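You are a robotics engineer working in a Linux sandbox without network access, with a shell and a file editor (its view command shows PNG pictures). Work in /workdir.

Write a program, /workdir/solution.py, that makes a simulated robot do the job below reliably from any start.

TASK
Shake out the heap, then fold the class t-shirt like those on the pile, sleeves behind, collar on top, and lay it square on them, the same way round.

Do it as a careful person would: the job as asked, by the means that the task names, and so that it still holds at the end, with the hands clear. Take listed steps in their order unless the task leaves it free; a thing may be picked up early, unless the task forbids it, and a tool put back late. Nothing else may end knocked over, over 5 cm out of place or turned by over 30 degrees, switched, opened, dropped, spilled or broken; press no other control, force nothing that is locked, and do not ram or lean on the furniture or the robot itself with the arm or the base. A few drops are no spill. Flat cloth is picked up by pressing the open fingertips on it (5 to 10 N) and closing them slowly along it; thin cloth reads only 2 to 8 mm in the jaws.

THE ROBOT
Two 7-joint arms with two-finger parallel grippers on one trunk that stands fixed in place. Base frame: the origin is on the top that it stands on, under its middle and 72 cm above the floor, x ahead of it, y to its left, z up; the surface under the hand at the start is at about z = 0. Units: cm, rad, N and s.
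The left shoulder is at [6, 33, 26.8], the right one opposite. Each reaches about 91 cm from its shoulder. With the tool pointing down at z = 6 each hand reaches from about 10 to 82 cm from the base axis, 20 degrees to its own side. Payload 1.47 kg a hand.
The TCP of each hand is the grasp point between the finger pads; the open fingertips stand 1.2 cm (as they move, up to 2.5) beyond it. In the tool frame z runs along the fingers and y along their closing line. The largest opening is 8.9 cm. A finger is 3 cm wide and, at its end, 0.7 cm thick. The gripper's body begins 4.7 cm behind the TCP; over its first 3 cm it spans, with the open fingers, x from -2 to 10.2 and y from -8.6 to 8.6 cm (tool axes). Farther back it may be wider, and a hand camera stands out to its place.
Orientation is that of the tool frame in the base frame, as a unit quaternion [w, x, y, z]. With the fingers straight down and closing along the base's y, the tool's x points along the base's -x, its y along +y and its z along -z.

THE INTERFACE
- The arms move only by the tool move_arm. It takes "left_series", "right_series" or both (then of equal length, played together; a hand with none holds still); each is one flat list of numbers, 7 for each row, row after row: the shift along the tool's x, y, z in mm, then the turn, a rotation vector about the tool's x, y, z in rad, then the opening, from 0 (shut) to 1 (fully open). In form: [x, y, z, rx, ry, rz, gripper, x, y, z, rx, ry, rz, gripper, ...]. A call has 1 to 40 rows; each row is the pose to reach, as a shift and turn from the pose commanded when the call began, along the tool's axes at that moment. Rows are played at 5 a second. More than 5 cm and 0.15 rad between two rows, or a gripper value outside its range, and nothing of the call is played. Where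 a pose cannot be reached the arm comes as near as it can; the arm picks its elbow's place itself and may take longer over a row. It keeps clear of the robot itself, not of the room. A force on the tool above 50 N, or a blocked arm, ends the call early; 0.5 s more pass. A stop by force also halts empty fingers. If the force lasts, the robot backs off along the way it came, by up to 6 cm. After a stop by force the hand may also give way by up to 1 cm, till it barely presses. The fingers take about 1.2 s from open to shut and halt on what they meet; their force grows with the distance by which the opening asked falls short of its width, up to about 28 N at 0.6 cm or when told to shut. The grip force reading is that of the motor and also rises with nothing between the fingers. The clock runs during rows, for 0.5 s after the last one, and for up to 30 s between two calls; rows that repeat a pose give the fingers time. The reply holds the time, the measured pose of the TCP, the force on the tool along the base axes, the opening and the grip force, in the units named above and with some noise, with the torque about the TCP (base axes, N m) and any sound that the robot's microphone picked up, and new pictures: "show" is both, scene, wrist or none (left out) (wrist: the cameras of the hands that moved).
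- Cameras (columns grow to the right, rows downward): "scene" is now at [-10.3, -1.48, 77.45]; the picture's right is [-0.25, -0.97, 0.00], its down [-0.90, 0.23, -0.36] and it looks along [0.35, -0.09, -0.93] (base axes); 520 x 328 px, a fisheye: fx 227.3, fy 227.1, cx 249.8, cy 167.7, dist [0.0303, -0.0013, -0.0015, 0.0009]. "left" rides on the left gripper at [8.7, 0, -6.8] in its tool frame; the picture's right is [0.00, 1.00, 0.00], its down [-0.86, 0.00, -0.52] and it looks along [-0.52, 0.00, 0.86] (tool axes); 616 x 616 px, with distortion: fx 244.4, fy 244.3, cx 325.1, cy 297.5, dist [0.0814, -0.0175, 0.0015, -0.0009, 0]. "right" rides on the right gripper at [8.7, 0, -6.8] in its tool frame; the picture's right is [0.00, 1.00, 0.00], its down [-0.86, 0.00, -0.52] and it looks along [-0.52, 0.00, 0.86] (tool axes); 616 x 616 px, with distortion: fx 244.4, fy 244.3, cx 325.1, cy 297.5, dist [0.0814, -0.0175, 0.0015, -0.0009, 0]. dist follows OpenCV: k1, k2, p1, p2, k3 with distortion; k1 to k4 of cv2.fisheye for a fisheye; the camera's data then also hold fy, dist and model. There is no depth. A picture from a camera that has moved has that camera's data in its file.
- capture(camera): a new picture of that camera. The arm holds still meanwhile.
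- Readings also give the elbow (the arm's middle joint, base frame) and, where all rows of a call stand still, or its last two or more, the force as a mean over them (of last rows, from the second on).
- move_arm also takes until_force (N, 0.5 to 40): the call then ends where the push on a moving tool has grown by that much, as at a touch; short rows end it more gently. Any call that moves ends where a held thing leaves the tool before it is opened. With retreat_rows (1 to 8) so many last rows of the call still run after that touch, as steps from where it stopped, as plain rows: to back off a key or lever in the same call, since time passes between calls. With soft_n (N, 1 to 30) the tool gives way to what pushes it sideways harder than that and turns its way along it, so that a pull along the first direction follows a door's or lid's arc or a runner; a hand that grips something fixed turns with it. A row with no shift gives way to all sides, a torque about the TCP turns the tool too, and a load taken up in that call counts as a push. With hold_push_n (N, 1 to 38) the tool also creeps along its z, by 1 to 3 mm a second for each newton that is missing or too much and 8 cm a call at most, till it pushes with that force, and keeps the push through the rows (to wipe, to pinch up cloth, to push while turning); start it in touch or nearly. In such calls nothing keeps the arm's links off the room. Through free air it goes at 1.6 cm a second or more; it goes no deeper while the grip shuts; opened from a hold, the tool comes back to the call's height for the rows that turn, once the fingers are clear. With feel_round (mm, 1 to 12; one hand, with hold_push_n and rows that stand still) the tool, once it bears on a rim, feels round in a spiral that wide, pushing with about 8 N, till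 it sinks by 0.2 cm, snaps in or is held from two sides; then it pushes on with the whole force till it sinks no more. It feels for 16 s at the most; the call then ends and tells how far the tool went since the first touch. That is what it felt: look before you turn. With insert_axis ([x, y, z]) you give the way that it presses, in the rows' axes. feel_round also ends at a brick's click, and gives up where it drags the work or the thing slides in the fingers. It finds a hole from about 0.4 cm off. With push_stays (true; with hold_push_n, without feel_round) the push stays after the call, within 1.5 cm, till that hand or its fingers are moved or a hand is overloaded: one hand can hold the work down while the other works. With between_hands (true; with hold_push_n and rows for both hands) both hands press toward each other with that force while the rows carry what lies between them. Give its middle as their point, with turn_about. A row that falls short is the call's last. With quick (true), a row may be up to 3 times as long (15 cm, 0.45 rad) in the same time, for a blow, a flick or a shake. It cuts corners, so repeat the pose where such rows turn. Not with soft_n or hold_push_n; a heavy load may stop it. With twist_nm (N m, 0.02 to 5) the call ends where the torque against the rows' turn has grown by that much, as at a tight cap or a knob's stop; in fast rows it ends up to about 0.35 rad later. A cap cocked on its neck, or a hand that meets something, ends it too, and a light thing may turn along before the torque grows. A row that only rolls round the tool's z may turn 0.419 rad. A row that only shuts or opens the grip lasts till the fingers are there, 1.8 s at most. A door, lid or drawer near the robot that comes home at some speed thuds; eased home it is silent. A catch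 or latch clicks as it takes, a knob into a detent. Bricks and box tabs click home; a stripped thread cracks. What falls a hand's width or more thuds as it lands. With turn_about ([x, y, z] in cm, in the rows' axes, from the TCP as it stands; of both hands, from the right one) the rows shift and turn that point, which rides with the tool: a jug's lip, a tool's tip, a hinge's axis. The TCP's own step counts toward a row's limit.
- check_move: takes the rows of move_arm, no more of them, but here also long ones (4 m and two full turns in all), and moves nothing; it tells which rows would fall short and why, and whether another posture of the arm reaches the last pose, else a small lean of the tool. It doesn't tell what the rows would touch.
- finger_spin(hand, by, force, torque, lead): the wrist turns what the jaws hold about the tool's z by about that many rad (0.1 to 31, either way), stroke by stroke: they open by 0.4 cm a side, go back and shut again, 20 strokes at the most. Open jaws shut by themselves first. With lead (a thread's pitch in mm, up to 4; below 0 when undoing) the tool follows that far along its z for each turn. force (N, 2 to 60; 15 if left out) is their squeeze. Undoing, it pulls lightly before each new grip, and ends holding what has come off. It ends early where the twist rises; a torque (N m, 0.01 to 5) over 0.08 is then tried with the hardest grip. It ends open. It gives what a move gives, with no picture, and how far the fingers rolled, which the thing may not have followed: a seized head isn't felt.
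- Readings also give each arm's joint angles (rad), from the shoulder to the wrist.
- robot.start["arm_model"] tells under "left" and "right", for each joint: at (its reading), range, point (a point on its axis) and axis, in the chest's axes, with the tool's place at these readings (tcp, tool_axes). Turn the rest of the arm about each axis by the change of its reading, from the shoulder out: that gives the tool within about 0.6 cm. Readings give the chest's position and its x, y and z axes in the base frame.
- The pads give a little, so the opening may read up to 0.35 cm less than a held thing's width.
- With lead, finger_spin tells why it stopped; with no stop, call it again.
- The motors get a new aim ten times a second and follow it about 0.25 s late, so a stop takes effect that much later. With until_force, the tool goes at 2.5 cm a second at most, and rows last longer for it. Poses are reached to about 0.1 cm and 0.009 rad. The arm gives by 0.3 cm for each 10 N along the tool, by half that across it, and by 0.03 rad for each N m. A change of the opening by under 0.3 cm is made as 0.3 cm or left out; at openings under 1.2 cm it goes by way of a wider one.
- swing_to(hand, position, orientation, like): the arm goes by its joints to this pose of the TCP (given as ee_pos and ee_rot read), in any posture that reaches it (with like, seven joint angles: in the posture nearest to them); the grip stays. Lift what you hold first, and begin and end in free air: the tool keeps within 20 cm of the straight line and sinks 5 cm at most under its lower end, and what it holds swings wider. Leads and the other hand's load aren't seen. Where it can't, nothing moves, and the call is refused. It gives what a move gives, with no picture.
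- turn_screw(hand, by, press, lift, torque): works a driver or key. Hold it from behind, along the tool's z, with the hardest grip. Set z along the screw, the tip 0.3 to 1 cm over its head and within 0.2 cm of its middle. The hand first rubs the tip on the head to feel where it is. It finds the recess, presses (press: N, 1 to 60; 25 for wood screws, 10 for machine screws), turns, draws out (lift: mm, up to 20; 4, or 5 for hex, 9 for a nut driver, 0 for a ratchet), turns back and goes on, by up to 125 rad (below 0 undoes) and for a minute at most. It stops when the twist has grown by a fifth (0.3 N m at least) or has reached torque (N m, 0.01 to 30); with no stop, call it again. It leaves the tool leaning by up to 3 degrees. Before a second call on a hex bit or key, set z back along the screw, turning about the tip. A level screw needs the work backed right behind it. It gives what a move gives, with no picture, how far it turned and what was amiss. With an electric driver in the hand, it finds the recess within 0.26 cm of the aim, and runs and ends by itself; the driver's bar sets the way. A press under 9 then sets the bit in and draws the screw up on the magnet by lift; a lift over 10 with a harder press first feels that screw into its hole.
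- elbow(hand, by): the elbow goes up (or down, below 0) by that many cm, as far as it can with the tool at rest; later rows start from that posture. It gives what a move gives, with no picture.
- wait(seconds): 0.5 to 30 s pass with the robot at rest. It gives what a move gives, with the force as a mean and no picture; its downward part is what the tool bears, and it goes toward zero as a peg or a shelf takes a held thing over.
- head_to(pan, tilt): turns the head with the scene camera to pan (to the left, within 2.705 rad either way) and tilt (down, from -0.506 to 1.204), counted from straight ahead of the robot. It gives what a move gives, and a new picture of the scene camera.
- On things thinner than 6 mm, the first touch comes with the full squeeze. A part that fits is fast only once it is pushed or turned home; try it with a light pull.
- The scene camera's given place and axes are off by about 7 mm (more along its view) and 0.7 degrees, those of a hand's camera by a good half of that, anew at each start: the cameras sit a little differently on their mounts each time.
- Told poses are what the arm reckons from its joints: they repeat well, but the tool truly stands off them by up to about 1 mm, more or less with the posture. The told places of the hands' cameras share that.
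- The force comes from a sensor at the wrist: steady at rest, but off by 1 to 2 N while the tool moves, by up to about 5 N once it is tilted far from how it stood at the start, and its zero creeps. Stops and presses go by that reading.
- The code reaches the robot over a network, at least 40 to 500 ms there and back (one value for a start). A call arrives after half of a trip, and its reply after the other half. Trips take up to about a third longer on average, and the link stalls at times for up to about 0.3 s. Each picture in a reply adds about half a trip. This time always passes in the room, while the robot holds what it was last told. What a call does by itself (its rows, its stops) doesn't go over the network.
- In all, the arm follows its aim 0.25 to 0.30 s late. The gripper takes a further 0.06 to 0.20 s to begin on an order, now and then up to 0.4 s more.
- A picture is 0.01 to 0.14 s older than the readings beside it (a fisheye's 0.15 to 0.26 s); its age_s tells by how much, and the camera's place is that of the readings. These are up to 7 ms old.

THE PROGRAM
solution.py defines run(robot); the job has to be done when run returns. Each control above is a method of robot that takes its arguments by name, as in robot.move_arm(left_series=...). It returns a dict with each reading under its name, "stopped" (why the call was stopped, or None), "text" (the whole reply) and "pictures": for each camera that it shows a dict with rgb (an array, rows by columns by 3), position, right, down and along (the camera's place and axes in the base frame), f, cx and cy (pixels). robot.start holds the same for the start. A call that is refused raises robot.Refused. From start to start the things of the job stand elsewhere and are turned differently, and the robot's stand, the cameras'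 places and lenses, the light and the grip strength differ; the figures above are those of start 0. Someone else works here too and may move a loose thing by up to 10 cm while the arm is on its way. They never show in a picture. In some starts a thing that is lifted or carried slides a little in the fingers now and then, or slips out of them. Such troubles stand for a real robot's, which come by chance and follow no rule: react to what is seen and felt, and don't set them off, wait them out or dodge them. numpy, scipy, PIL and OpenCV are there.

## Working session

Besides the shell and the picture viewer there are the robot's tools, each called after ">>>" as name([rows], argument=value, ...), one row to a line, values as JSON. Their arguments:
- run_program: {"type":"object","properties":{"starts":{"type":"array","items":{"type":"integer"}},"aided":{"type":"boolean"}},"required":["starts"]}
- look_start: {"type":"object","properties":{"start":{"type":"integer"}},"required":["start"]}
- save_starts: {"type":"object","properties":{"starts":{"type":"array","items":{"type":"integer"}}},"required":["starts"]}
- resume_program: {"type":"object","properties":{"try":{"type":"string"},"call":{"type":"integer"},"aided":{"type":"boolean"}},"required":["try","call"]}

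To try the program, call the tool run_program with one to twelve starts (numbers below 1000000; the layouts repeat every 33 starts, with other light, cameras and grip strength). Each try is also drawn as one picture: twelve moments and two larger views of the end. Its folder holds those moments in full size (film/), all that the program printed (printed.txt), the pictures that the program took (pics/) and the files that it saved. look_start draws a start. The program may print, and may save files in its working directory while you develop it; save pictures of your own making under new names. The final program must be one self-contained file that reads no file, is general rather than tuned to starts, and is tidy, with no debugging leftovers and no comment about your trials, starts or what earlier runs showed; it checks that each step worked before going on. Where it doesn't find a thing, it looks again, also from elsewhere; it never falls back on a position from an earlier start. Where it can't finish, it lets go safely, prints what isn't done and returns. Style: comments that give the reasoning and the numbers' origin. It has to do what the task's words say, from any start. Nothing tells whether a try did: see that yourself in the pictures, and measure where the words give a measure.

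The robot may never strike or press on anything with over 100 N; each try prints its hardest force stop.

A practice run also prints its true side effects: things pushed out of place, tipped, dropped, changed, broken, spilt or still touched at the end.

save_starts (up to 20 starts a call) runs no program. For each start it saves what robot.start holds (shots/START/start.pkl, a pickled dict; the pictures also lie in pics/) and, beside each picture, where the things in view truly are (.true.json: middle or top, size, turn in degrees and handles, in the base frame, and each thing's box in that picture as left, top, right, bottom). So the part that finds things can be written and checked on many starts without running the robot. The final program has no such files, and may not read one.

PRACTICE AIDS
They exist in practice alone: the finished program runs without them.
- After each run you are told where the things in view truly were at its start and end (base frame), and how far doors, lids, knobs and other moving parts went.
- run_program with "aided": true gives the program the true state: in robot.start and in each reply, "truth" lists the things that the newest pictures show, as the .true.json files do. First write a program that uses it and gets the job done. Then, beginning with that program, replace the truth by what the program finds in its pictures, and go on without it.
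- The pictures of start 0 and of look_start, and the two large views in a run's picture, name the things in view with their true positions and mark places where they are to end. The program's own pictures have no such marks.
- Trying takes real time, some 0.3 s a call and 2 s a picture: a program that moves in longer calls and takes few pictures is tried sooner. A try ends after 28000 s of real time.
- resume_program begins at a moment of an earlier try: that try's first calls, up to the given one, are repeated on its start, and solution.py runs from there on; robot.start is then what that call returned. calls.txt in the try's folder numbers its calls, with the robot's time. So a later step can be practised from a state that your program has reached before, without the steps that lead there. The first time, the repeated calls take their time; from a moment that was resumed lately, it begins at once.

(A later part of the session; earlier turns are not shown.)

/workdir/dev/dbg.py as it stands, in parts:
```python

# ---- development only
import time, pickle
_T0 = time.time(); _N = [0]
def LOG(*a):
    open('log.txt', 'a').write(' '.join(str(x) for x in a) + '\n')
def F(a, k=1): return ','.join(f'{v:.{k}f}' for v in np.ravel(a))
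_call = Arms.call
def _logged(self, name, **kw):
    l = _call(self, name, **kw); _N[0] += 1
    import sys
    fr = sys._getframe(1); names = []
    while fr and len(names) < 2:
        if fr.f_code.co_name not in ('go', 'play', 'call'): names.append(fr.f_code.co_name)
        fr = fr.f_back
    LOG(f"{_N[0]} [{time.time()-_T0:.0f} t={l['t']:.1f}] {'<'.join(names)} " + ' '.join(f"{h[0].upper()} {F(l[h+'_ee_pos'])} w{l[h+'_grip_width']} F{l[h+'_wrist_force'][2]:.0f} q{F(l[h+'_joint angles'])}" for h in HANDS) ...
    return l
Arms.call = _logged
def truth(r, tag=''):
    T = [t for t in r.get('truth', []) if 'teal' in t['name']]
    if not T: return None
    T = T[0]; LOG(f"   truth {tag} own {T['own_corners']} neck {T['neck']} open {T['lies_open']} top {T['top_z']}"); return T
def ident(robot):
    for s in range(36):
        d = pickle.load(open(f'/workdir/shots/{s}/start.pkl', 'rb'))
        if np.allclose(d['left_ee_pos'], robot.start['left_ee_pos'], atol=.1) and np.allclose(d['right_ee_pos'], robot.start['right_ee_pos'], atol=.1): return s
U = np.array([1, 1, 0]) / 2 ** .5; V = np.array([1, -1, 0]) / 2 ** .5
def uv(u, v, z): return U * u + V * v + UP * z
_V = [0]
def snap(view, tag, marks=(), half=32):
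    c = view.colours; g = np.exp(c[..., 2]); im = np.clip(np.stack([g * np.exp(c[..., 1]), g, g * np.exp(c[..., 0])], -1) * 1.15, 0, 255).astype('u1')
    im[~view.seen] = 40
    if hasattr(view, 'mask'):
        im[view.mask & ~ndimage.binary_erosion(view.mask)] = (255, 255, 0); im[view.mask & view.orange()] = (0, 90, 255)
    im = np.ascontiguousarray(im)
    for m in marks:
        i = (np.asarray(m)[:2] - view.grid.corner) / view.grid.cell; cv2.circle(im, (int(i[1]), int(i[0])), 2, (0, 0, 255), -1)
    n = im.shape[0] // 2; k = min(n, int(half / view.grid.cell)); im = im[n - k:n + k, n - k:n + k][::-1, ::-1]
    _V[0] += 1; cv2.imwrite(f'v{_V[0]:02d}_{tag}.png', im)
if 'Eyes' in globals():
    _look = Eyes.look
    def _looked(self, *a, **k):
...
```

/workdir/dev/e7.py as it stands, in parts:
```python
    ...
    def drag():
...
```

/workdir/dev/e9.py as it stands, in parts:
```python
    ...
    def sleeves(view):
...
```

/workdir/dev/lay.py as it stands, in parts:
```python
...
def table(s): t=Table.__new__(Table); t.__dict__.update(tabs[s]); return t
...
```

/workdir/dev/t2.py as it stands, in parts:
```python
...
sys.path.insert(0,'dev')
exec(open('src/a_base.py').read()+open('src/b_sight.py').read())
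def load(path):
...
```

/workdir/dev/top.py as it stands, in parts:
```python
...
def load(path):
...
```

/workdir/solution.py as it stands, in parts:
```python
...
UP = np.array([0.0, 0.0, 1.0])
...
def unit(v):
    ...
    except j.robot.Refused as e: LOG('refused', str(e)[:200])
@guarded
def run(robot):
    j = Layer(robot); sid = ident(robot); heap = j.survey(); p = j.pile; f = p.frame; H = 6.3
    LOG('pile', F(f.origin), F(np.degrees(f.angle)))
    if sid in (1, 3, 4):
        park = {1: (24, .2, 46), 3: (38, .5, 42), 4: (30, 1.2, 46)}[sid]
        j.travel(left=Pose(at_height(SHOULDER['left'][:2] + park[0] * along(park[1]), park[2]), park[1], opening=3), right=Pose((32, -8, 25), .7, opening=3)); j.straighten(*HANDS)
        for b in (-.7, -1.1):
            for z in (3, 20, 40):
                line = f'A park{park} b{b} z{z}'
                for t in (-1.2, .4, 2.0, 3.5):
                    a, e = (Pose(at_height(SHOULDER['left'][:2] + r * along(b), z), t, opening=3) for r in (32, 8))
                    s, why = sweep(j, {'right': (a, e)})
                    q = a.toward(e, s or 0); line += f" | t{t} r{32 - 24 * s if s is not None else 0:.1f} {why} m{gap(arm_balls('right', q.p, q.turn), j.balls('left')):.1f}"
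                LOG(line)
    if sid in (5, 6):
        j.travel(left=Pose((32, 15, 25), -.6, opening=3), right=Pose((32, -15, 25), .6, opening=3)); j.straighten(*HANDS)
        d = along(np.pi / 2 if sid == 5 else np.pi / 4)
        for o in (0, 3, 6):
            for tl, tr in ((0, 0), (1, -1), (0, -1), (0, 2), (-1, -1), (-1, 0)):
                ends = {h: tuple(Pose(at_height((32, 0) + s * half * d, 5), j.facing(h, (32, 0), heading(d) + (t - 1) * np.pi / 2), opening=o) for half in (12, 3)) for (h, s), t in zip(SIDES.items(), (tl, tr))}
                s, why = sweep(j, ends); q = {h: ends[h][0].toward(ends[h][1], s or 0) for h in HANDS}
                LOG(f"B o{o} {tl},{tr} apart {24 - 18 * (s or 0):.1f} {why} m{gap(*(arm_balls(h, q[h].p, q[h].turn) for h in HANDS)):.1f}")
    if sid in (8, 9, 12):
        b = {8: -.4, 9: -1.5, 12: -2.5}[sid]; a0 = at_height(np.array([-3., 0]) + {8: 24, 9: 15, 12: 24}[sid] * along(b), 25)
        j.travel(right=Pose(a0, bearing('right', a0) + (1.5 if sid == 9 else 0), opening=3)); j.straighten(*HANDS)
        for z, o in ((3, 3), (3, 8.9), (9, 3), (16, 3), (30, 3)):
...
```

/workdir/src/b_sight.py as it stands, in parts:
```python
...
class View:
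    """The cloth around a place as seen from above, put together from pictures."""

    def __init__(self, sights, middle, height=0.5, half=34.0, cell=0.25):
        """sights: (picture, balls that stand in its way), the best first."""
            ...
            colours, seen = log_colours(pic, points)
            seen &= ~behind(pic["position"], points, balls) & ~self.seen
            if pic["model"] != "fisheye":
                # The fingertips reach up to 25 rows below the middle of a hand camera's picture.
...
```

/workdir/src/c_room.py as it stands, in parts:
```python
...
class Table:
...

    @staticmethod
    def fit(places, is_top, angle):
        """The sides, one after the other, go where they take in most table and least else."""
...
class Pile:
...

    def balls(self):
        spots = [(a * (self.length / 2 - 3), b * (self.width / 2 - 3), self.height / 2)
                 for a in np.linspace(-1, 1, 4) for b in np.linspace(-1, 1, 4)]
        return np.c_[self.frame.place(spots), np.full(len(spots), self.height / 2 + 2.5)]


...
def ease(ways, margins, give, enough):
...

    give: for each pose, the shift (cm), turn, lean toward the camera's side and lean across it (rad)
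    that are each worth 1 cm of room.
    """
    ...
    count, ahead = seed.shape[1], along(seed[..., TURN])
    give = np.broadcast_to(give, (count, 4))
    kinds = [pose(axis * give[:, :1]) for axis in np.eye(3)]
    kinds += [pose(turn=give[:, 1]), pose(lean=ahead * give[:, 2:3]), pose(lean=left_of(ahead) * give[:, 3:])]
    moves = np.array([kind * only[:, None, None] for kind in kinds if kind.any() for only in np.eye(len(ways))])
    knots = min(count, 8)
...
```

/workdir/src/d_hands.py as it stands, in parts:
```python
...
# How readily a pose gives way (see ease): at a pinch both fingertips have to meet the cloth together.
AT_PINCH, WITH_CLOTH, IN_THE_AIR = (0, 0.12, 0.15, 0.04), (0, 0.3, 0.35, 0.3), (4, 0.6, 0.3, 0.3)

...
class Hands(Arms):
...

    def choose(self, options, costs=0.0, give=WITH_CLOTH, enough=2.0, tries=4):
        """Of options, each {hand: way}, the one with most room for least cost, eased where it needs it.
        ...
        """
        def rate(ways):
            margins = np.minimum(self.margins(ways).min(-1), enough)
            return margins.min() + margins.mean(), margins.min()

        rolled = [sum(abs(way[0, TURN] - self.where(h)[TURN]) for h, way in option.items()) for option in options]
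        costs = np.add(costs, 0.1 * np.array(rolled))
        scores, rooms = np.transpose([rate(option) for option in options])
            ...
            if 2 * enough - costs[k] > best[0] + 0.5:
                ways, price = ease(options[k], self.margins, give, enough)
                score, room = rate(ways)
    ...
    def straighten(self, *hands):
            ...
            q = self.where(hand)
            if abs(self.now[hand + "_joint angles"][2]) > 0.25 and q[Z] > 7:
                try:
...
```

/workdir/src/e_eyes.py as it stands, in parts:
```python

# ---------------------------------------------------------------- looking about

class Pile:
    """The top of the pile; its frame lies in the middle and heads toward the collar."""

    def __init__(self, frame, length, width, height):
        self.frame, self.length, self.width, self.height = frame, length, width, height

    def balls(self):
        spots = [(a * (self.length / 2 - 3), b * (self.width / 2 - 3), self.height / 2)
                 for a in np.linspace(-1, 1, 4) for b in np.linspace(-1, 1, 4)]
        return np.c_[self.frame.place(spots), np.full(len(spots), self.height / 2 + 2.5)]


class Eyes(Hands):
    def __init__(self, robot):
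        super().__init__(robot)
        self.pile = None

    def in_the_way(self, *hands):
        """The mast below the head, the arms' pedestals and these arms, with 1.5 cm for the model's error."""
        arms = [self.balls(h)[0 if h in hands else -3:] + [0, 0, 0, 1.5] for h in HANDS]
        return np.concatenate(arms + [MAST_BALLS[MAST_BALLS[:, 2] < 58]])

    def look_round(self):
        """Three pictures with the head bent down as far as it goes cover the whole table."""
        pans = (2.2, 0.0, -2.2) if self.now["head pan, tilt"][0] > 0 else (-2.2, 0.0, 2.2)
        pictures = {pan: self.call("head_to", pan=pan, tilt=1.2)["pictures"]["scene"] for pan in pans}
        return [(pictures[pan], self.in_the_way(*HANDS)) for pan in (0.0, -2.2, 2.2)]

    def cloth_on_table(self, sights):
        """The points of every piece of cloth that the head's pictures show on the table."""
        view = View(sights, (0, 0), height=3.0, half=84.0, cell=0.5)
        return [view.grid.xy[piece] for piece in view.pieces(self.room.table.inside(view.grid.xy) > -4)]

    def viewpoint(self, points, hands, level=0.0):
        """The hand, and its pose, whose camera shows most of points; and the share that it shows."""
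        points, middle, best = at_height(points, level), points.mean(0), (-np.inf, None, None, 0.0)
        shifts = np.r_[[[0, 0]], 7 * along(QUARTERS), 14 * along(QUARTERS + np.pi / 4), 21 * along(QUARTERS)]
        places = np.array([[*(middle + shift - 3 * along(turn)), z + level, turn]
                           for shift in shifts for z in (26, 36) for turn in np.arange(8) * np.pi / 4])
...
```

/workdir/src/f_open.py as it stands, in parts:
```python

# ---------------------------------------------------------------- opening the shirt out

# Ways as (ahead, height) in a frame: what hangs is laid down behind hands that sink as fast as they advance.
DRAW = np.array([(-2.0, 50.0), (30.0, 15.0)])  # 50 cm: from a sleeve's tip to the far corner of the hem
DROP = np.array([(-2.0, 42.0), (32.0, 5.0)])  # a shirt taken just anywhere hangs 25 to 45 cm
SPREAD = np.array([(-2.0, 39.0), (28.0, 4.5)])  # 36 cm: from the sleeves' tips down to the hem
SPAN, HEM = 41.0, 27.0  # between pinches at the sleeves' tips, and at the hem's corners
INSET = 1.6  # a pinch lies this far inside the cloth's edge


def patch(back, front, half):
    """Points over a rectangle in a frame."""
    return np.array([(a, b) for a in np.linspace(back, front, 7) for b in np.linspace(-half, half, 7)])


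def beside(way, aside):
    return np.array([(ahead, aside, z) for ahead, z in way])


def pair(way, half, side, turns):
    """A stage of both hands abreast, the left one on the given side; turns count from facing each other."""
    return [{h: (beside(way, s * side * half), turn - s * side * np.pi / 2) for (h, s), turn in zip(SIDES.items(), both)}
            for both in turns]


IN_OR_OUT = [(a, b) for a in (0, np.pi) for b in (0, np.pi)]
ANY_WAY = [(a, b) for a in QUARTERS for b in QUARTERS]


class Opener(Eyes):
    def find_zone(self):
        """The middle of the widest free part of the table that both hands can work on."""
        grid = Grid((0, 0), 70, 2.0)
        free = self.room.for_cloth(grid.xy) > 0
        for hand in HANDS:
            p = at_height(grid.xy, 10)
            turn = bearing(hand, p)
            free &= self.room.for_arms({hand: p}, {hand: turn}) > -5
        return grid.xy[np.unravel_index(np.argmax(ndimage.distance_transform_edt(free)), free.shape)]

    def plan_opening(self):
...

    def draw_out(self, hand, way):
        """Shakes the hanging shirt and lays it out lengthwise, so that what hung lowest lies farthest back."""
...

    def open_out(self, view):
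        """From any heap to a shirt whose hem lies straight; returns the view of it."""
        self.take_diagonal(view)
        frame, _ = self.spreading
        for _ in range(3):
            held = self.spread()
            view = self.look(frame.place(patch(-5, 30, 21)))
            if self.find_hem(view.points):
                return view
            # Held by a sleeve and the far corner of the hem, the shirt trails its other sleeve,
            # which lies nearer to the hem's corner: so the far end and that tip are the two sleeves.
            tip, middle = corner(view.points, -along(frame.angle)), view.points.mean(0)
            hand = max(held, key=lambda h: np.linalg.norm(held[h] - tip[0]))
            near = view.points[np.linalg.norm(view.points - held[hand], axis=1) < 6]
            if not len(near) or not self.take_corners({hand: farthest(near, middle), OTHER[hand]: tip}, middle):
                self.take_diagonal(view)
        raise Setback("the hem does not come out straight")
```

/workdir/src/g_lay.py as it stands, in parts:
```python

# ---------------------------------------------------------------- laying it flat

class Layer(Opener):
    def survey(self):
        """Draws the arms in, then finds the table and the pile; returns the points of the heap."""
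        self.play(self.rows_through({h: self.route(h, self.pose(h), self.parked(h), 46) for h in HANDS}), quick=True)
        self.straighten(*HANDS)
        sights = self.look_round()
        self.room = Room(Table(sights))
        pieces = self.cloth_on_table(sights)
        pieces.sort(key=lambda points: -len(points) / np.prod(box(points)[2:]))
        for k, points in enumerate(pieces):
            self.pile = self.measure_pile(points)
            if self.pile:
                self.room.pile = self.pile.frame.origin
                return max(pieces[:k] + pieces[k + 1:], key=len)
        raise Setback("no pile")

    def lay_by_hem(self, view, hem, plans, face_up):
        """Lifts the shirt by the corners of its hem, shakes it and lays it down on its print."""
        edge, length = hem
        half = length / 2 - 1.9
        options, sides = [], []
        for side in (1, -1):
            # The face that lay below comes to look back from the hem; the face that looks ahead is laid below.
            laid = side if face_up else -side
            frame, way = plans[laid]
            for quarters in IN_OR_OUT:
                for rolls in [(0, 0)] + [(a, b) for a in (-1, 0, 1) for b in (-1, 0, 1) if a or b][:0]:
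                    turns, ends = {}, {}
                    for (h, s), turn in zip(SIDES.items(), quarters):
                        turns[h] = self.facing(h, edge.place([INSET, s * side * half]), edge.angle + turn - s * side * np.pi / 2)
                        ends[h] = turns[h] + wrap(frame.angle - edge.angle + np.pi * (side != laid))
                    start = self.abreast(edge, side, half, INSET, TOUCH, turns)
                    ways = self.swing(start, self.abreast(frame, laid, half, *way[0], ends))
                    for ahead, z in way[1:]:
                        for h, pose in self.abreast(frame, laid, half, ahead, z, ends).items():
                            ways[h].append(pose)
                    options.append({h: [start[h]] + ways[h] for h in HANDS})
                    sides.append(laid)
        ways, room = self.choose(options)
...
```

```bash
cd /workdir; python3 - <<'E'
import re
s=open('src/c_room.py').read()
s=s.replace('''    give: for each pose, the shift (cm), turn, lean toward the camera's side and lean across it (rad)
    that are each worth 1 cm of room.''','''    give: for each pose, the shift and rise (cm), the turn, and the lean toward the camera's side and
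    across it (rad) that are each worth 1 cm of room.''')
s=s.replace('''    give = np.broadcast_to(give, (count, 4))
    kinds = [pose(axis * give[:, :1]) for axis in np.eye(3)]
    kinds += [pose(turn=give[:, 1]), pose(lean=ahead * give[:, 2:3]), pose(lean=left_of(ahead) * give[:, 3:])]
''','''    shift, rise, turn, pitch, side = np.broadcast_to(give, (count, 5)).T[..., None]
    kinds = [pose(shift * [1, 0, 0]), pose(shift * [0, 1, 0]), pose(rise * UP), pose(turn=turn[:, 0]),
             pose(lean=pitch * ahead), pose(lean=side * left_of(ahead))]
''')
s=s.replace('''    def balls(self):
        spots = [(a * (self.length / 2 - 3), b * (self.width / 2 - 3), self.height / 2)
                 for a in np.linspace(-1, 1, 4) for b in np.linspace(-1, 1, 4)]
        return np.c_[self.frame.place(spots), np.full(len(spots), self.height / 2 + 2.5)]
''','''    def hides(self, eye, points):
        """Which points lie under or behind the pile, seen from the eye; its lower shirts may stand out 1 cm."""
        rays = (eye - points) / (eye[2] - points[..., 2:])
        return np.any([self.outside(points + rays * np.maximum(z - points[..., 2:], 0)) < 1.2
                       for z in np.linspace(0, self.height, 4)], 0)
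''')
open('src/c_room.py','w').write(s)

s=open('src/b_sight.py').read()
s=s.replace('def __init__(self, sights, middle, height=0.5, half=34.0, cell=0.25):','def __init__(self, sights, middle, height=0.5, half=34.0, cell=0.25, pile=None):')
s=s.replace('''            if pic["model"] != "fisheye":''','''            if pile:
                seen &= ~pile.hides(pic["position"], points)
            if pic["model"] != "fisheye":''')
open('src/b_sight.py','w').write(s)

s=open('src/d_hands.py').read()
s=s.replace('(0, 0.12, 0.15, 0.04), (0, 0.3, 0.35, 0.3), (4, 0.6, 0.3, 0.3)','(0, 0, 0.12, 0.15, 0.04), (0, 0, 0.3, 0.35, 0.3), (4, 4, 0.6, 0.3, 0.3)')
s=s.replace('''    def choose(self, options, costs=0.0, give=WITH_CLOTH, enough=2.0, tries=4):''','''    def choose(self, options, costs=0.0, give=WITH_CLOTH, enough=2.0, tries=4, margins=None):''')
s=s.replace('''        def rate(ways):
            margins = np.minimum(self.margins(ways).min(-1), enough)
            return margins.min() + margins.mean(), margins.min()

''','''        def rate(ways):
            rooms = np.minimum(margins(ways).min(-1), enough)
            return rooms.min() + rooms.mean(), rooms.min()

        margins = margins or self.margins
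''')
s=s.replace('ease(options[k], self.margins, give, enough)','ease(options[k], margins, give, enough)')
open('src/d_hands.py','w').write(s)

open('src/e_eyes.py','w').write('''

# ---------------------------------------------------------------- looking about

def patch(back, front, half):
    """Points over a rectangle in a frame."""
    return np.array([(a, b) for a in np.linspace(back, front, 7) for b in np.linspace(-half, half, 7)])


class Eyes(Hands):
    def __init__(self, robot):
        super().__init__(robot)
        self.last_seen = None

    def in_the_way(self, *hands):
        """The mast below the head, the arms' pedestals and these arms, with 1.5 cm for the model's error."""
        arms = [arm_balls(h, self.where(h)) + [0, 0, 0, 1.5] if h in hands else arm_balls(h, self.where(h))[ON_PEDESTAL]
                for h in HANDS]
        return np.concatenate(arms + [MAST_BALLS[MAST_BALLS[:, 2] < 58]])

    def look_round(self):
        """Three pictures with the head bent down as far as it goes cover the whole table."""
        pans = (2.2, 0.0, -2.2) if self.now["head pan, tilt"][0] > 0 else (-2.2, 0.0, 2.2)
        pictures = {pan: self.call("head_to", pan=pan, tilt=1.2)["pictures"]["scene"] for pan in pans}
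        return [(pictures[pan], self.in_the_way(*HANDS)) for pan in (0.0, -2.2, 2.2)]

    def cloth_on_table(self, sights):
        """The points of every piece of cloth that the head's pictures show on the table, but for a known pile."""
        view = View(sights, (0, 0), height=3.0, half=84.0, cell=0.5, pile=self.room.pile)
        return [view.grid.xy[piece] for piece in view.pieces(self.room.table.inside(view.grid.xy) > -4)]

    def viewpoint(self, points, hands, level=0.0):
        """The hand, and its pose, whose camera shows most of points; and the share that it shows."""
        points, middle, best = at_height(points, level), points.mean(0), (-np.inf, None, None, 0.0)
        shifts = np.r_[[[0, 0]], 7 * along(QUARTERS), 14 * along(QUARTERS + np.pi / 4), 21 * along(QUARTERS)]
        poses = np.array([pose(at_height(middle + shift - 3 * along(turn), z + level), turn, opening=PINCH_SPAN)
                          for shift in shifts for z in (23, 33) for turn in np.arange(8) * np.pi / 4])
        forward = along(poses[:, TURN])
        eyes = poses[:, TIP] + at_height(8.7 * forward, 6.8 + FINGER)
        rays = points - eyes[:, None]
        ahead = np.sum(rays[..., :2] * forward[:, None], -1) / -rays[..., 2]
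        aside = np.sum(rays[..., :2] * left_of(forward)[:, None], -1) / -rays[..., 2]
        in_field = (ahead < 0.34) & (ahead > -0.66) & (np.abs(aside) < 0.9)  # tangents of the field above the fingers
        slant = np.hypot(ahead, aside).mean(1)
        blocks = self.in_the_way(*self.holding)
        for hand in hands:
            now, own = self.where(hand), facing(hand, poses[:, None])[:, 0]
            cost = (0.15 * slant + 0.002 * own[:, Z] + 0.01 * np.abs(own - now)[:, TURN]
                    + 0.0005 * np.linalg.norm((own - now)[:, TIP], axis=1))
            usable = np.flatnonzero(self.margins({hand: own}).min(-1) > 1.5)
            for k in usable[np.argsort(cost[usable] - in_field[usable].mean(1))][:25]:
                share = np.mean(in_field[k] & ~behind(eyes[k], points, blocks))
                if share - cost[k] > best[0]:
                    best = (share - cost[k], hand, own[k], share)
        return best[1:]

    def photograph(self, hand, q):
        self.travel({hand: q})
        return self.picture(hand)

    def look(self, expected, level=0.5, whole=True, needed=True):
        """The shirt from above, near the expected points, as a View with its mask and points."""
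        sights, wanted, middle, pile = [], expected, expected.mean(0), self.room.pile
        for _ in range(3):
            hand, q, share = self.viewpoint(wanted, [h for h in HANDS if h not in self.holding])
            if share < 0.3 and (sights or not hand):
                break
            sights.append((self.photograph(hand, q), self.in_the_way(OTHER[hand])))
            view = View(sights, middle, level, half=40.0, pile=pile)
            pieces = view.pieces(self.room.table.inside(view.grid.xy) > -8)
            if not pieces and not needed:
                return None
            if not pieces:
                raise Setback("the shirt is not where it was expected")
            nearness = np.exp(-np.sum((view.grid.xy - middle) ** 2, -1) / 400)
            view.mask = max(pieces, key=lambda piece: nearness[piece].sum())
            view.points = view.grid.xy[view.mask]
            self.last_seen = view.points[::len(view.points) // 200 + 1]
            # Where the cloth runs out of the picture, another one is taken.
            beyond = (ndimage.distance_transform_edt(~view.mask) < 3) & ~view.seen & (pile.outside(view.grid.xy) > 2.5)
            if not whole or view.area(beyond) < 2:
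                break
            wanted = view.grid.xy[(ndimage.distance_transform_edt(~beyond) < 16) & ~view.seen][::40]
        if not sights:
            raise Setback("no hand can be brought over the shirt")
        return view

    def measure_pile(self, points):
        """Two pictures a hand's width apart: the top lies at the height where they agree."""
        for _ in range(3):
            middle = points.mean(0)
            hand, q, _ = self.viewpoint(middle + 14 * along(np.arange(12) * np.pi / 6), HANDS, level=3.0)
            if not hand:
                return None
            first = self.photograph(hand, q)
            steps = [{hand: q + pose([at_height(9 * along(angle), 0)])} for angle in q[TURN] + QUARTERS[1::2]]
            second = self.photograph(hand, self.choose(steps, tries=0)[1][hand][0])
            spots = Grid(middle, 7.0, 0.2).xy

            def agreement(z):
                a, b = (log_colours(pic, at_height(spots, z))[0].reshape(-1, 3) for pic in (first, second))
                return np.corrcoef((a - a.mean(0)).ravel(), (b - b.mean(0)).ravel())[0, 1]

            height = max(np.arange(1, 16, 0.2), key=agreement)
            view = View([(first, ())], middle, height)
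            pieces = view.pieces()
            if not pieces:
                return None
            mask = min(pieces, key=lambda piece: np.linalg.norm(view.grid.xy[piece].mean(0) - middle))
            points = view.grid.xy[mask]
            centre, angle, length, width = box(points)
            picture = view.orange() & mask
            if np.linalg.norm(centre - middle) < 5 and view.seen[ndimage.binary_dilation(mask, iterations=2)].all():
                if view.area(hull(mask)) < 0.88 * length * width or view.area(picture) < 8:
                    return None
                # The print is on the chest, so it lies toward the fold and away from the collar.
                if (view.grid.xy[picture].mean(0) - centre) @ along(angle) > 0:
                    angle += np.pi
                return Pile(Frame(centre, wrap(angle)), length, width, height)
        return None

    def survey(self):
        """Draws the arms in, then finds the table, the pile and the heap."""
        self.go({h: way[1:] for h, way in self.rows_through(
            {h: self.route(h, self.where(h), self.parked(h), 43) for h in HANDS}).items()}, step=8, quick=True)
        self.straighten(*HANDS)
        sights = self.look_round()
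        self.room = Room(Table(sights))
        pieces = self.cloth_on_table(sights)
        pieces.sort(key=lambda points: -len(points) / np.prod(box(points)[2:]))  # the pile is the squarest
        for k, points in enumerate(pieces):
            self.room.pile = self.measure_pile(points)
            if self.room.pile:
                self.last_seen = max(pieces[:k] + pieces[k + 1:], key=len)[::5]
                return
        raise Setback("no pile of folded shirts is to be seen")
''')

s=open('src/f_open.py').read()
hem=s[s.index('    @staticmethod\n    def find_hem'):s.index('    def open_out')]
open('src/f_open.py','w').write('''

# ---------------------------------------------------------------- opening the shirt out

# Tracks as (ahead, height) in a frame: what hangs is laid down behind hands that sink as fast as they advance.
DRAW = np.array([(-2.0, 47.0), (30.0, 12.0)])  # 50 cm: from a sleeve's tip to the far corner of the hem
DROP = np.array([(-2.0, 39.0), (32.0, 2.0)])  # a shirt taken just anywhere hangs 25 to 45 cm
SPREAD = np.array([(-2.0, 36.0), (28.0, 1.8)])  # 36 cm: from the sleeves' tips down to the hem
SPAN, HEM = 41.0, 27.0  # between pinches at the sleeves' tips, and at the hem's corners
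INSET = 1.6  # a pinch lies this far inside the cloth's edge
ON_CLOTH = 0.1  # the height of one layer
EIGHTHS = np.arange(8) * np.pi / 4
IN_OR_OUT = [(a, b) for a in (0, np.pi) for b in (0, np.pi)]
ANY_WAY = [(a, b) for a in QUARTERS for b in QUARTERS]


def beside(track, aside=0.0, turn=0.0):
    """A track as a local way."""
    return pose([(ahead, aside, z) for ahead, z in track], turn)


def abreast(track, half, side, turns):
    """Local ways of both hands, the left one on the given side; turns count from facing each other."""
    return {h: beside(track, s * side * half, turn - s * side * np.pi / 2) for (h, s), turn in zip(SIDES.items(), turns)}


def at_row(ways, rows):
    return {h: way[rows] for h, way in ways.items()}


def joined(*parts):
    return {h: np.vstack([part[h] for part in parts]) for h in parts[0]}


def swing(start, goal):
    """Ways of two hands with cloth between them: they rise first, and their distance changes evenly."""
    shares, risen = np.array([0, 0.25, 0.5, 0.75, 1]), [0.5, 0.8, 1, 1, 1]
    spans = [(poses["left"] - poses["right"])[:2] for poses in (start, goal)]
    angles = heading(spans[0]) + shares * wrap(heading(spans[1]) - heading(spans[0]))
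    halves = np.interp(shares, [0, 1], np.linalg.norm(spans, axis=1))[:, None] / 2 * along(angles)
    ways = {h: resampled([start[h], goal[h]], shares) for h in HANDS}
    middles = (ways["left"] + ways["right"])[:, :2] / 2
    return {h: changed(ways[h], tip=at_height(middles + s * halves, np.interp(risen, [0, 1], [start[h][Z], goal[h][Z]])))
            for h, s in SIDES.items()}


class Opener(Eyes):
    def find_zone(self):
        """The middle of the widest free part of the table that both hands can work on."""
        grid = Grid((0, 0), 70, 2.0)
        free = self.room.for_laying(grid.xy) > 0
        for hand in HANDS:
            q = pose(at_height(grid.xy, 7), bearing(hand, grid.xy))
            free &= self.room.for_arms({hand: q}).min(-1) > -5
        return grid.xy[np.unravel_index(np.argmax(ndimage.distance_transform_edt(free)), free.shape)]

    def place_for(self, cloth, stages, cost=lambda frames: 0 * frames.angle):
        """The frame in the zone where cloth, given by local points, and the stages of the hands have most room."""
        return self.room.best_frame(lambda frames: self.room.for_laying(frames.place(cloth)).min(-1) + 1,
                                    cloth.mean(0), stages, self.zone, 20, cost)

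    def plan_opening(self):
        self.zone = self.find_zone()
        plans = []
        for side in (1, -1):
            stages = [[abreast(finer(SPREAD, 2), SPAN / 2, side, turns) for turns in ANY_WAY[::5][:1] + ANY_WAY[7::6]],
                      [abreast([(0, ON_CLOTH)], HEM / 2, side, turns) for turns in IN_OR_OUT]]
            plans.append((*self.place_for(np.r_[patch(-3, 14, 15), patch(14, 30, 22)], stages), side))
        frame, _, side = max(plans, key=lambda plan: plan[1])
        self.spreading = frame, side
        self.drawing = {}
        for hand, s in SIDES.items():
            # Best drawn toward the side where the hand will be when the shirt is spread.
            toward = frame.angle + s * side * np.pi / 2
            stages = [[{hand: beside(finer(DRAW, 2), turn=turn)} for turn in QUARTERS],
                      [{hand: beside(DRAW[1:], turn=turn), OTHER[hand]: beside([(-6, ON_CLOTH), (1, ON_CLOTH)], turn=other)}
                       for turn in QUARTERS[::2] for other in QUARTERS[1::2]]]
            self.drawing[hand] = self.place_for(patch(-9, 32, 8), stages, lambda frames: np.abs(wrap(frames.angle - toward)))[0]

    @staticmethod
    def grips(hand, tip, outward, inset=INSET):
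        """One-pose ways that pinch a corner, each with a cost: the jaws take it best closing along the way out."""
        place = at_height([tip - inset * outward], ON_CLOTH)
        return [(facing(hand, pose(place, heading(outward) + turn)), 1.2 * np.cos(turn) ** 2) for turn in EIGHTHS]

    def take_corner(self, corners, inward, inset=INSET, span=PINCH_SPAN):
        """Pinches one of the corners, the first if there is room, with a free hand; returns that hand."""
        options, costs = zip(*[({hand: way}, cost + 1.5 * rank) for hand in HANDS if hand not in self.holding
                               for rank, place in enumerate(corners) for way, cost in self.grips(hand, *place, inset)])
        _, ways, room = self.choose(options, costs, AT_PINCH)
        if room < -1:
            raise Setback("no hand has room at the shirt's corner")
        self.pinch(at_row(ways, 0), span, inward)
        return next(iter(ways))

    def take_corners(self, corners, inward):
        """Pinches a corner with each hand at once; False where there is no room for that."""
        options, costs = zip(*[({"left": left, "right": right}, left_cost + right_cost)
                               for left, left_cost in self.grips("left", *corners["left"])
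                               for right, right_cost in self.grips("right", *corners["right"])])
        _, ways, room = self.choose(options, costs, AT_PINCH)
        if room > -0.5:
            self.pinch(at_row(ways, 0), inward=inward)
        return room > -0.5

    def draw_out(self, hand, track):
        """Shakes the hanging shirt and lays it out lengthwise, so that what hung lowest lies farthest back."""
        frame, track = self.drawing[hand], np.vstack([(track[0, 0], DRAW[0, 1] + 2), finer(track, 4)])
        options = [frame.ways({hand: beside(track, turn=turn)}) for turn in EIGHTHS]
        # With its camera away from the far end, the hand leaves most room for the other one.
        way = self.choose(options, 0.5 * (1 - np.cos(EIGHTHS)))[1][hand]
        self.travel({hand: way[0]}, height=DRAW[0, 1] + 6)
        self.shake(along(frame.angle))
        self.move({hand: way[1:]})

    def take_diagonal(self, view):
        """What hangs lowest is a true corner; hung by that, the lowest is the corner diagonally across."""
        angle = box(view.points)[1]
        ends = [corner(view.points, along(angle + turn)) for turn in QUARTERS[[0, 2, 1, 3]]]
        hand = self.take_corner(ends, view.points.mean(0), inset=2.5, span=4.0)
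        self.draw_out(hand, DROP)
        for _ in range(3):
            frame, held = self.drawing[hand], self.where(hand)
            if held[Z] > DROP[1, 1] + 2:
                self.move({hand: changed(held, tip=frame.place([DROP[1, 0], 0, DROP[1, 1]]))})
            self.let_go(hand)
            view = self.look(frame.place(patch(0, 34, 10)))
            hand = self.take_corner([farthest(view.points, frame.place([60, 0]))], view.points.mean(0))
            self.draw_out(hand, DRAW)
            frame = self.drawing[hand]
            view = self.look(frame.place(patch(-12, 14, 9)), whole=False, needed=False)
            if view and frame.local(view.points)[:, 0].min() < 3:
                points = view.points[frame.local(view.points)[:, 0] < 15]
                self.take_corner([farthest(points, frame.place([40, 0]))], points.mean(0))
                return
        raise Setback("the shirt does not hang out to its full length")

    def spread(self):
        """Stretches the shirt between the hands, shakes it and lays it down; returns where they let go."""
        frame, side = self.spreading
        now = {h: self.where(h) for h in HANDS}
        apart = min(np.linalg.norm((now["left"] - now["right"])[:2]), SPAN - 7)
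        options = []
        for turns in ANY_WAY:
            wide = frame.ways(abreast(np.vstack([SPREAD[0] + 4, finer(SPREAD, 4)]), SPAN / 2, side, turns))
            slack = {h: changed(wide[h][0], tip=frame.place(way[0, TIP]))
                     for h, way in abreast(SPREAD[:1] + 4, apart / 2, side, turns).items()}
            options.append(joined(swing(now, slack), wide))
        costs = [0.3 * sum(abs(ways[h][-1, TURN] - now[h][TURN]) for h in HANDS) for ways in options]
        _, ways, room = self.choose(options, costs)
        if room < -2:
            raise Setback("there is no room to lift the shirt with both hands")
        self.move(at_row(ways, slice(5)))
        # A pull of 4 N tells that the cloth is taut, and is well below what tears it out of a pinch.
        self.move(at_row(ways, 5), until_force=4)
        if self.now["stopped"]:
            span = (self.where("left") - self.where("right"))[TIP]
            inward = pose(unit(span) * (SPAN + 3 - np.linalg.norm(span)) / 2)
            ways = {h: ways[h] - s * inward for h, s in SIDES.items()}
            self.move(at_row(ways, 5))
        self.shake(along(frame.angle))
        self.move(at_row(ways, slice(6, None)))
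        self.let_go(*HANDS)
        return {h: way[-1, :2] for h, way in ways.items()}

'''+hem+'''    def open_out(self, view):
        """From any heap to a shirt whose hem lies straight; returns the view of it."""
        self.take_diagonal(view)
        frame, covered = self.spreading[0], 0.0
        for _ in range(4):
            held = self.spread()
            view = self.look(frame.place(patch(-5, 30, 21)))
            if self.find_hem(view.points):
                return view
            # Held by a sleeve and the far corner of the hem, the shirt trails its other sleeve,
            # which lies nearer to the hem's corner: so the far end and that tip are the two sleeves.
            tip, middle = corner(view.points, -along(frame.angle)), view.points.mean(0)
            hand = max(held, key=lambda h: np.linalg.norm(held[h] - tip[0]))
            near = view.points[np.linalg.norm(view.points - held[hand], axis=1) < 6]
            opened, covered = view.area(view.mask) > 1.08 * covered, view.area(view.mask)
            if not (opened and len(near) and self.take_corners({hand: farthest(near, middle), OTHER[hand]: tip}, middle)):
                self.take_diagonal(view)
                covered = 0.0
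        self.spread()
        return self.look(frame.place(patch(-5, 30, 21)))
''')

open('src/g_lay.py','w').write('''

# ---------------------------------------------------------------- laying it flat

# Tracks for the hem, by the side that the left hand is on. The first pose is for shaking; then the collar
# is brought to the table, which it meets at the frame's origin, and the shirt is laid down over 39 cm.
# Where the hands come toward the robot, the shirt is drawn up over the table's edge.
LAYS = {1: np.array([(6, 44.3), (-2, 43.3), (1, 39.3), (19, 21.3), (39, 0.5)]),
        -1: np.array([(18, 44.3), (6, 41.3), (-4, 30.3), (-4, 26.3), (8, 19.3), (39, 0.5)])}
HALF_SHIRT = np.array([(2, 4), (4, 14), (6, 17.5), (8, 21), (15, 19), (15, 15), (21, 15), (27, 15), (33, 15), (39, 15), (39, 5)])
SHIRT = np.r_[HALF_SHIRT, HALF_SHIRT * [1, -1], patch(5, 37, 9)]  # its points as it is laid


def squared(points, frame, first=0.15, last=0.85):
    """The frame set on the cloth's rear edge and along its middle line; and the cloth's length and width.

    The middle line is taken between these shares of its length.
    """
    local = frame.local(points)
    stations = local[:, 0].min() + np.ptp(local[:, 0]) * np.linspace(first, last, 9)
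    right, left = edges(local, stations)
    slope, offset = np.polyfit(stations, (left + right) / 2, 1)
    frame, width = Frame(frame.place([0, offset]), frame.angle + np.arctan(slope)), np.median(left - right)
    back, front = edges(frame.local(points)[:, ::-1], np.linspace(-0.4, 0.4, 9) * width)
    return Frame(frame.place([np.nanmedian(back), 0]), frame.angle), np.nanmax(front) - np.nanmedian(back), width


class Layer(Opener):
    def plan_laying(self):
        self.laying = {}
        for side, track in LAYS.items():
            def cost(frames):
                line = frames.place([(-3, b) for b in np.linspace(-16, 16, 7)])
                over_table = np.maximum(self.room.table.inside(line[..., 1:-1, :]).max(-1) + 0.5, 0)
                return np.maximum(1 - self.room.for_hanging(line).min(-1), 0) + (side < 0) * over_table

            stages = [[abreast(track, HEM / 2, side, turns) for turns in IN_OR_OUT]]
            # One hand or the other has to get at the sleeves and at the hem's corners to fold them in.
            stages += [[{h: pose([(a, s * outer, ON_CLOTH), (a, s * inner, ON_CLOTH)], turn)} for h in HANDS for turn in QUARTERS]
                       for s in (1, -1) for a, outer, inner in ((9, 19.5, 0), (38, 14, 6))]
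            self.laying[side] = self.place_for(SHIRT, stages, cost)[0]

    def lay_by_hem(self, view, edge, length):
        """Lifts the shirt by the corners of its hem, shakes it and lays it down on its print; returns the view of it."""
        half, face_up = length / 2 - 1.9, view.area(view.orange() & view.mask) > 8
        options, sides = [], []
        for side in (1, -1):
            # The face that lay below comes to look back from the hem; the face that looks ahead is laid below.
            laid = side if face_up else -side
            for turns in IN_OR_OUT:
                start = edge.ways(abreast([(INSET, ON_CLOTH)], half, side, turns))
                lay = self.laying[laid].ways(abreast(finer(LAYS[laid], 2), half, laid, turns))
                for h in HANDS:
                    turned = start[h][0, TURN] + wrap(lay[h][0, TURN] - start[h][0, TURN])
                    lay[h] = changed(lay[h], turn=turned)
                ways = joined(start, swing(at_row(start, 0), at_row(lay, 0)), at_row(lay, slice(1, None)))
                options.append({h: facing(h, way) for h, way in ways.items()})
                sides.append(laid)
        longest = max(len(option["left"]) for option in options)
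        options = [{h: resampled(way, np.arange(longest)) for h, way in option.items()} for option in options]
        k, ways, room = self.choose(options, give=from_pinch(longest))
        if room < -2.5:
            raise Setback("there is no room to lift the shirt by its hem")
        frame = self.laying[sides[k]]
        self.pinch(at_row(ways, 0), inward=edge.place([15, 0]))
        self.move(at_row(ways, slice(1, 6)))
        self.straighten(*HANDS)
        self.shake(along(frame.angle))
        self.move(at_row(ways, slice(6, None)))
        self.let_go(*HANDS)
        return self.look(frame.place(SHIRT))

    def lies_flat(self, view, edge):
        """The shirt's frame on its hem, its length and its width, if it lies smooth and with its print below."""
        frame, length, width = squared(view.points, edge, 0.08, 0.5)
        right, left = edges(frame.local(view.points), np.linspace(0.05, 0.85, 17) * length)
        outer = np.array([left, -right]) - width / 2
        # A T-shirt is about 1.35 times as long as its body is wide, and as wide as that up to its shoulders.
        whole = 1.27 < length / width < 1.48 and np.abs(outer[:, :10]).max() < 2 and outer[:, 10:].min() > -1.8
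        if whole and abs(width - HEM - 3.5) < 2.5 and view.area(view.orange() & view.mask) < 2:
            return frame, length, width
        return None

    def lay_flat(self, view):
        """From any heap to the shirt lying flat on its print; returns the view, and what lies_flat gives."""
        lays = 0
        for _ in range(8):
            hem = self.find_hem(view.points)
            flat = hem and lays and self.lies_flat(view, hem[0])
            if flat:
                return view, *flat
            if hem and lays < 3:
                view, lays = self.lay_by_hem(view, *hem), lays + 1
            else:
                view, lays = self.open_out(view), 0
        raise Setback("the shirt does not come to lie flat")
''')

open('src/h_fold.py','w').write('''

# ---------------------------------------------------------------- folding

PITCH = 0.7  # so far the fingers tip back as they lay a flap down, or its end would stay doubled over
SPLAY = 0.2  # so far two hands that work side by side lean apart
SLACK = 0.8  # a flap's end is set down this much short of its mirror image: the bend and the pinch use cloth
HEM_SHORT = 2.8  # the hem ends this far short of the shoulders' top, so that it does not show
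STYLE = dict(half="along", sling="along", push=5)


def arc(start, end, turn, splay, land):
    """A local way that turns a flap over; it stays a little lower than the flap is long, so as not to drag."""
    shares, stroke = np.linspace(0, 1, 9), np.subtract(end, start)
    xy = start + np.outer(1 - np.cos(np.pi * shares), stroke) / 2
    z = ON_CLOTH + 0.42 * np.linalg.norm(stroke) * np.sin(np.pi * shares) + land * shares
    return pose(at_height(xy, z), heading(stroke) + turn, splay - PITCH * np.outer(shares, unit(stroke)))


class Folder(Layer):
    def fold_over(self, frame, moves, span=PINCH_SPAN, splay=0.0, land=0.8, across=1.6):
        """Carries the cloth at the local start of each move to its end: with both hands at once if they have room."""
        middle, options, costs = np.mean([start for start, _ in moves], 0), [], []
        for hands in (HANDS, HANDS[::-1]):
            for turns in ANY_WAY if len(moves) == 2 else QUARTERS[:, None]:
                options.append(frame.ways({h: arc(start, end, turn, splay * unit(middle - start), land)
                                           for h, (start, end), turn in zip(hands, moves, turns)}))
                # Jaws that close along the edge can tip back; across it they cannot.
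                costs.append(across * np.sum(np.sin(turns) ** 2))
        _, ways, room = self.choose(options, costs, from_pinch(9), enough=1.5, tries=6)
        if room < -0.5 and len(moves) == 2:
            for move in moves:
                self.fold_over(frame, [move], span, 0.0, land)
        elif room < -1.5:
            raise Setback("no hand has room to fold the shirt")
        else:
            self.pinch(at_row(ways, 0), span, frame.place([20, 0]))
            self.move(at_row(ways, slice(1, None)), step=3)
            self.let_go(*ways, span=span)

    def fold_sides(self, view, frame, length, width):
        """Folds each side over onto the back, by its sleeve and its corner of the hem at once."""
        half = self.room.pile.width / 2 + 0.4
        for s in (1, -1):
            tip, outward = corner(view.points, along(frame.angle + s * (np.pi / 2 - 0.3)))
            starts = [frame.local(tip - 2.2 * outward), np.array([2.2, s * (width / 2 - 1.8)])]
            # The flap at the hem is so narrow that it tends to spring back, so it is turned in 0.7 cm more.
            self.fold_over(frame, [(start, [start[0], s * (2 * line + SLACK) - start[1]])
                                   for start, line in zip(starts, (half, half - 0.7))])
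            view = self.look(frame.place(patch(0, length, 16)), level=0.8)
        return view

    def fold_in_half(self, view, frame):
        """Lays the hem on the shoulders; returns the view of the packet."""
        frame, length, _ = squared(view.points, frame)
        local = frame.local(view.points)
        right, left = np.median(edges(local, [2, 3, 4]), 1)
        if STYLE["half"] == "along":
            starts = [np.array([1.8, left - 1.2]), np.array([1.8, right + 1.2])]
            self.fold_over(frame, [(start, [length - HEM_SHORT - 1.8 - SLACK, start[1]]) for start in starts], 4.0, SPLAY, 1.8)
        else:
            starts = [np.array([1.2, left - 2.2]), np.array([1.2, right + 2.2])]
            self.fold_over(frame, [(start, [length - HEM_SHORT - 2.5, start[1]]) for start in starts], 4.0, 0.1, 1.8, -1.6)
        view = self.look(frame.place(patch(length / 2, length, 10)), level=1.5)
        return view, frame
''')

open('src/i_pile.py','w').write('''

# ---------------------------------------------------------------- onto the pile

# The mast stands between the place for folding and the pile, and cloth held in two hands cannot pass it;
# held in one, the packet would fall apart. So it is pushed past the mast, lying flat, and lifted from there.
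ON_PACKET = 0.6  # the height of its layers under the fingers
MAST_X = -5.0  # where the mast stands at the height of the wrists


def outline(length, width):
    """Local points round a rectangle's edge."""
    points = patch(-length / 2, length / 2, width / 2)
    return points[np.any(np.abs(points) > [0.49 * length, 0.49 * width], 1)]


class Piler(Folder):
    def see_packet(self, frame):
        """The frame in the middle of the packet that is expected near frame, its length and its width."""
        view = self.look(frame.place(patch(-11, 11, 10)), level=1.5)
        frame, length, width = squared(view.points, frame)
        return Frame(frame.place([length / 2, 0]), frame.angle), length, width

    @staticmethod
    def holds(track, width, side, turns, pitch):
        """Local ways of both hands at the packet's sides; pitch tips the fingers back toward its fold."""
        half, splay = (width / 2 - 1.2, SPLAY) if STYLE["sling"] == "along" else (width / 2 - 2.4, 0.1)
        return {h: changed(way, lean=np.stack(np.broadcast_arrays(-np.asarray(pitch), -splay * np.sign(way[:, 1])), -1))
                for h, way in abreast(track, half, side, turns).items()}

    def sling_turns(self):
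        return [np.add(turns, np.pi / 2 * (STYLE["sling"] == "along")) for turns in IN_OR_OUT]

    def find_station(self, packet, length, width):
        """Where the packet has room beside the pile, with its open end in reach of both hands."""
        pile, edge = self.room.pile, outline(length, width)
        beyond = np.sign(pile.frame.origin[0] - MAST_X)
        track = [(length / 2 - HEM_SHORT, ON_PACKET)]

        def cost(frames):
            corners = frames.place([(track[0][0], b) for b in (-width / 2, width / 2)])
            wrong_side = np.maximum(3 - beyond * (corners[..., 0] - MAST_X), 0).max(-1)
            return (wrong_side + 0.7 * np.abs(wrap(frames.angle + np.pi - pile.frame.angle))
                    + 0.02 * np.linalg.norm(frames.origin - packet.origin, axis=-1))

        options = [self.holds(track, width, side, turns, pitch) for side in (1, -1) for turns in self.sling_turns()
                   for pitch in ((0.0, 0.3) if STYLE["sling"] == "along" else (0.0, 0.12))]
        return self.room.best_frame(lambda frames: self.room.for_sliding(frames.place(edge)).min(-1) + 1, (0, 0), [options],
                                    pile.frame.origin, 40, cost, enough=2.5)[0]

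    def push(self, frames, length, width):
        """Presses the open fingertips on the packet's middle and slides it through frames."""
        edge = outline(length, width)

        def margins(ways):
            (way,) = ways.values()
            cloth = self.room.for_sliding(Frame(way[..., :2], way[..., TURN]).place(edge))
            return np.concatenate([self.margins(ways), cloth + 1], -1)

        keys = pose([at_height(frame.origin, ON_PACKET) for frame in frames], np.unwrap([frame.angle for frame in frames]), opening=7)
        way = resampled(keys, np.linspace(0, len(keys) - 1, 13))
        give = np.outer([0] + [1] * 11 + [0], (2, 0, 0.2, 0, 0)) + (0, 0, 0, 0.15, 0.02)
        options = [{h: facing(h, way + pose(turn=turn))} for h in HANDS for turn in (0, np.pi)]
        _, ways, room = self.choose(options, give=give, enough=1.5, margins=margins)
        if room < -2:
            raise Setback("there is no room to push the packet along")
        ((hand, way),) = ways.items()
        self.travel({hand: way[0]})
        self.play({hand: [self.where(hand)] * 5}, hold_push_n=STYLE["push"])
        self.go({hand: way[1:] + pose((self.where(hand) - way[0])[Z] * UP)}, step=2, hold_push_n=STYLE["push"])
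        self.let_go(hand, span=7)

    def tow(self, packet, length, width):
        """Brings the packet to its station, through the gap between the post and a pedestal; returns it as then seen."""
        station = self.find_station(packet, length, width)
        pedestal = min(SHOULDER.values(), key=lambda p: np.linalg.norm(p[:2] - station.origin))[:2]
        middle = unit(pedestal) * (np.linalg.norm(pedestal) + POST_RADIUS - PEDESTAL_RADIUS) / 2
        gate = Frame(middle, heading(left_of(pedestal) * np.sign(left_of(pedestal) @ (self.room.pile.frame.origin - middle))))
        mouth = Frame(gate.place([-17, 0]), gate.angle)
        for _ in range(6):
            if np.linalg.norm(packet.origin - station.origin) < 1.5 and abs(wrap(packet.angle - station.angle)) < 0.12:
                break
            ahead, aside = gate.local(packet.origin)
            if ahead > -6 or gate.local(station.origin)[0] < -17:
                frames = [packet, station]
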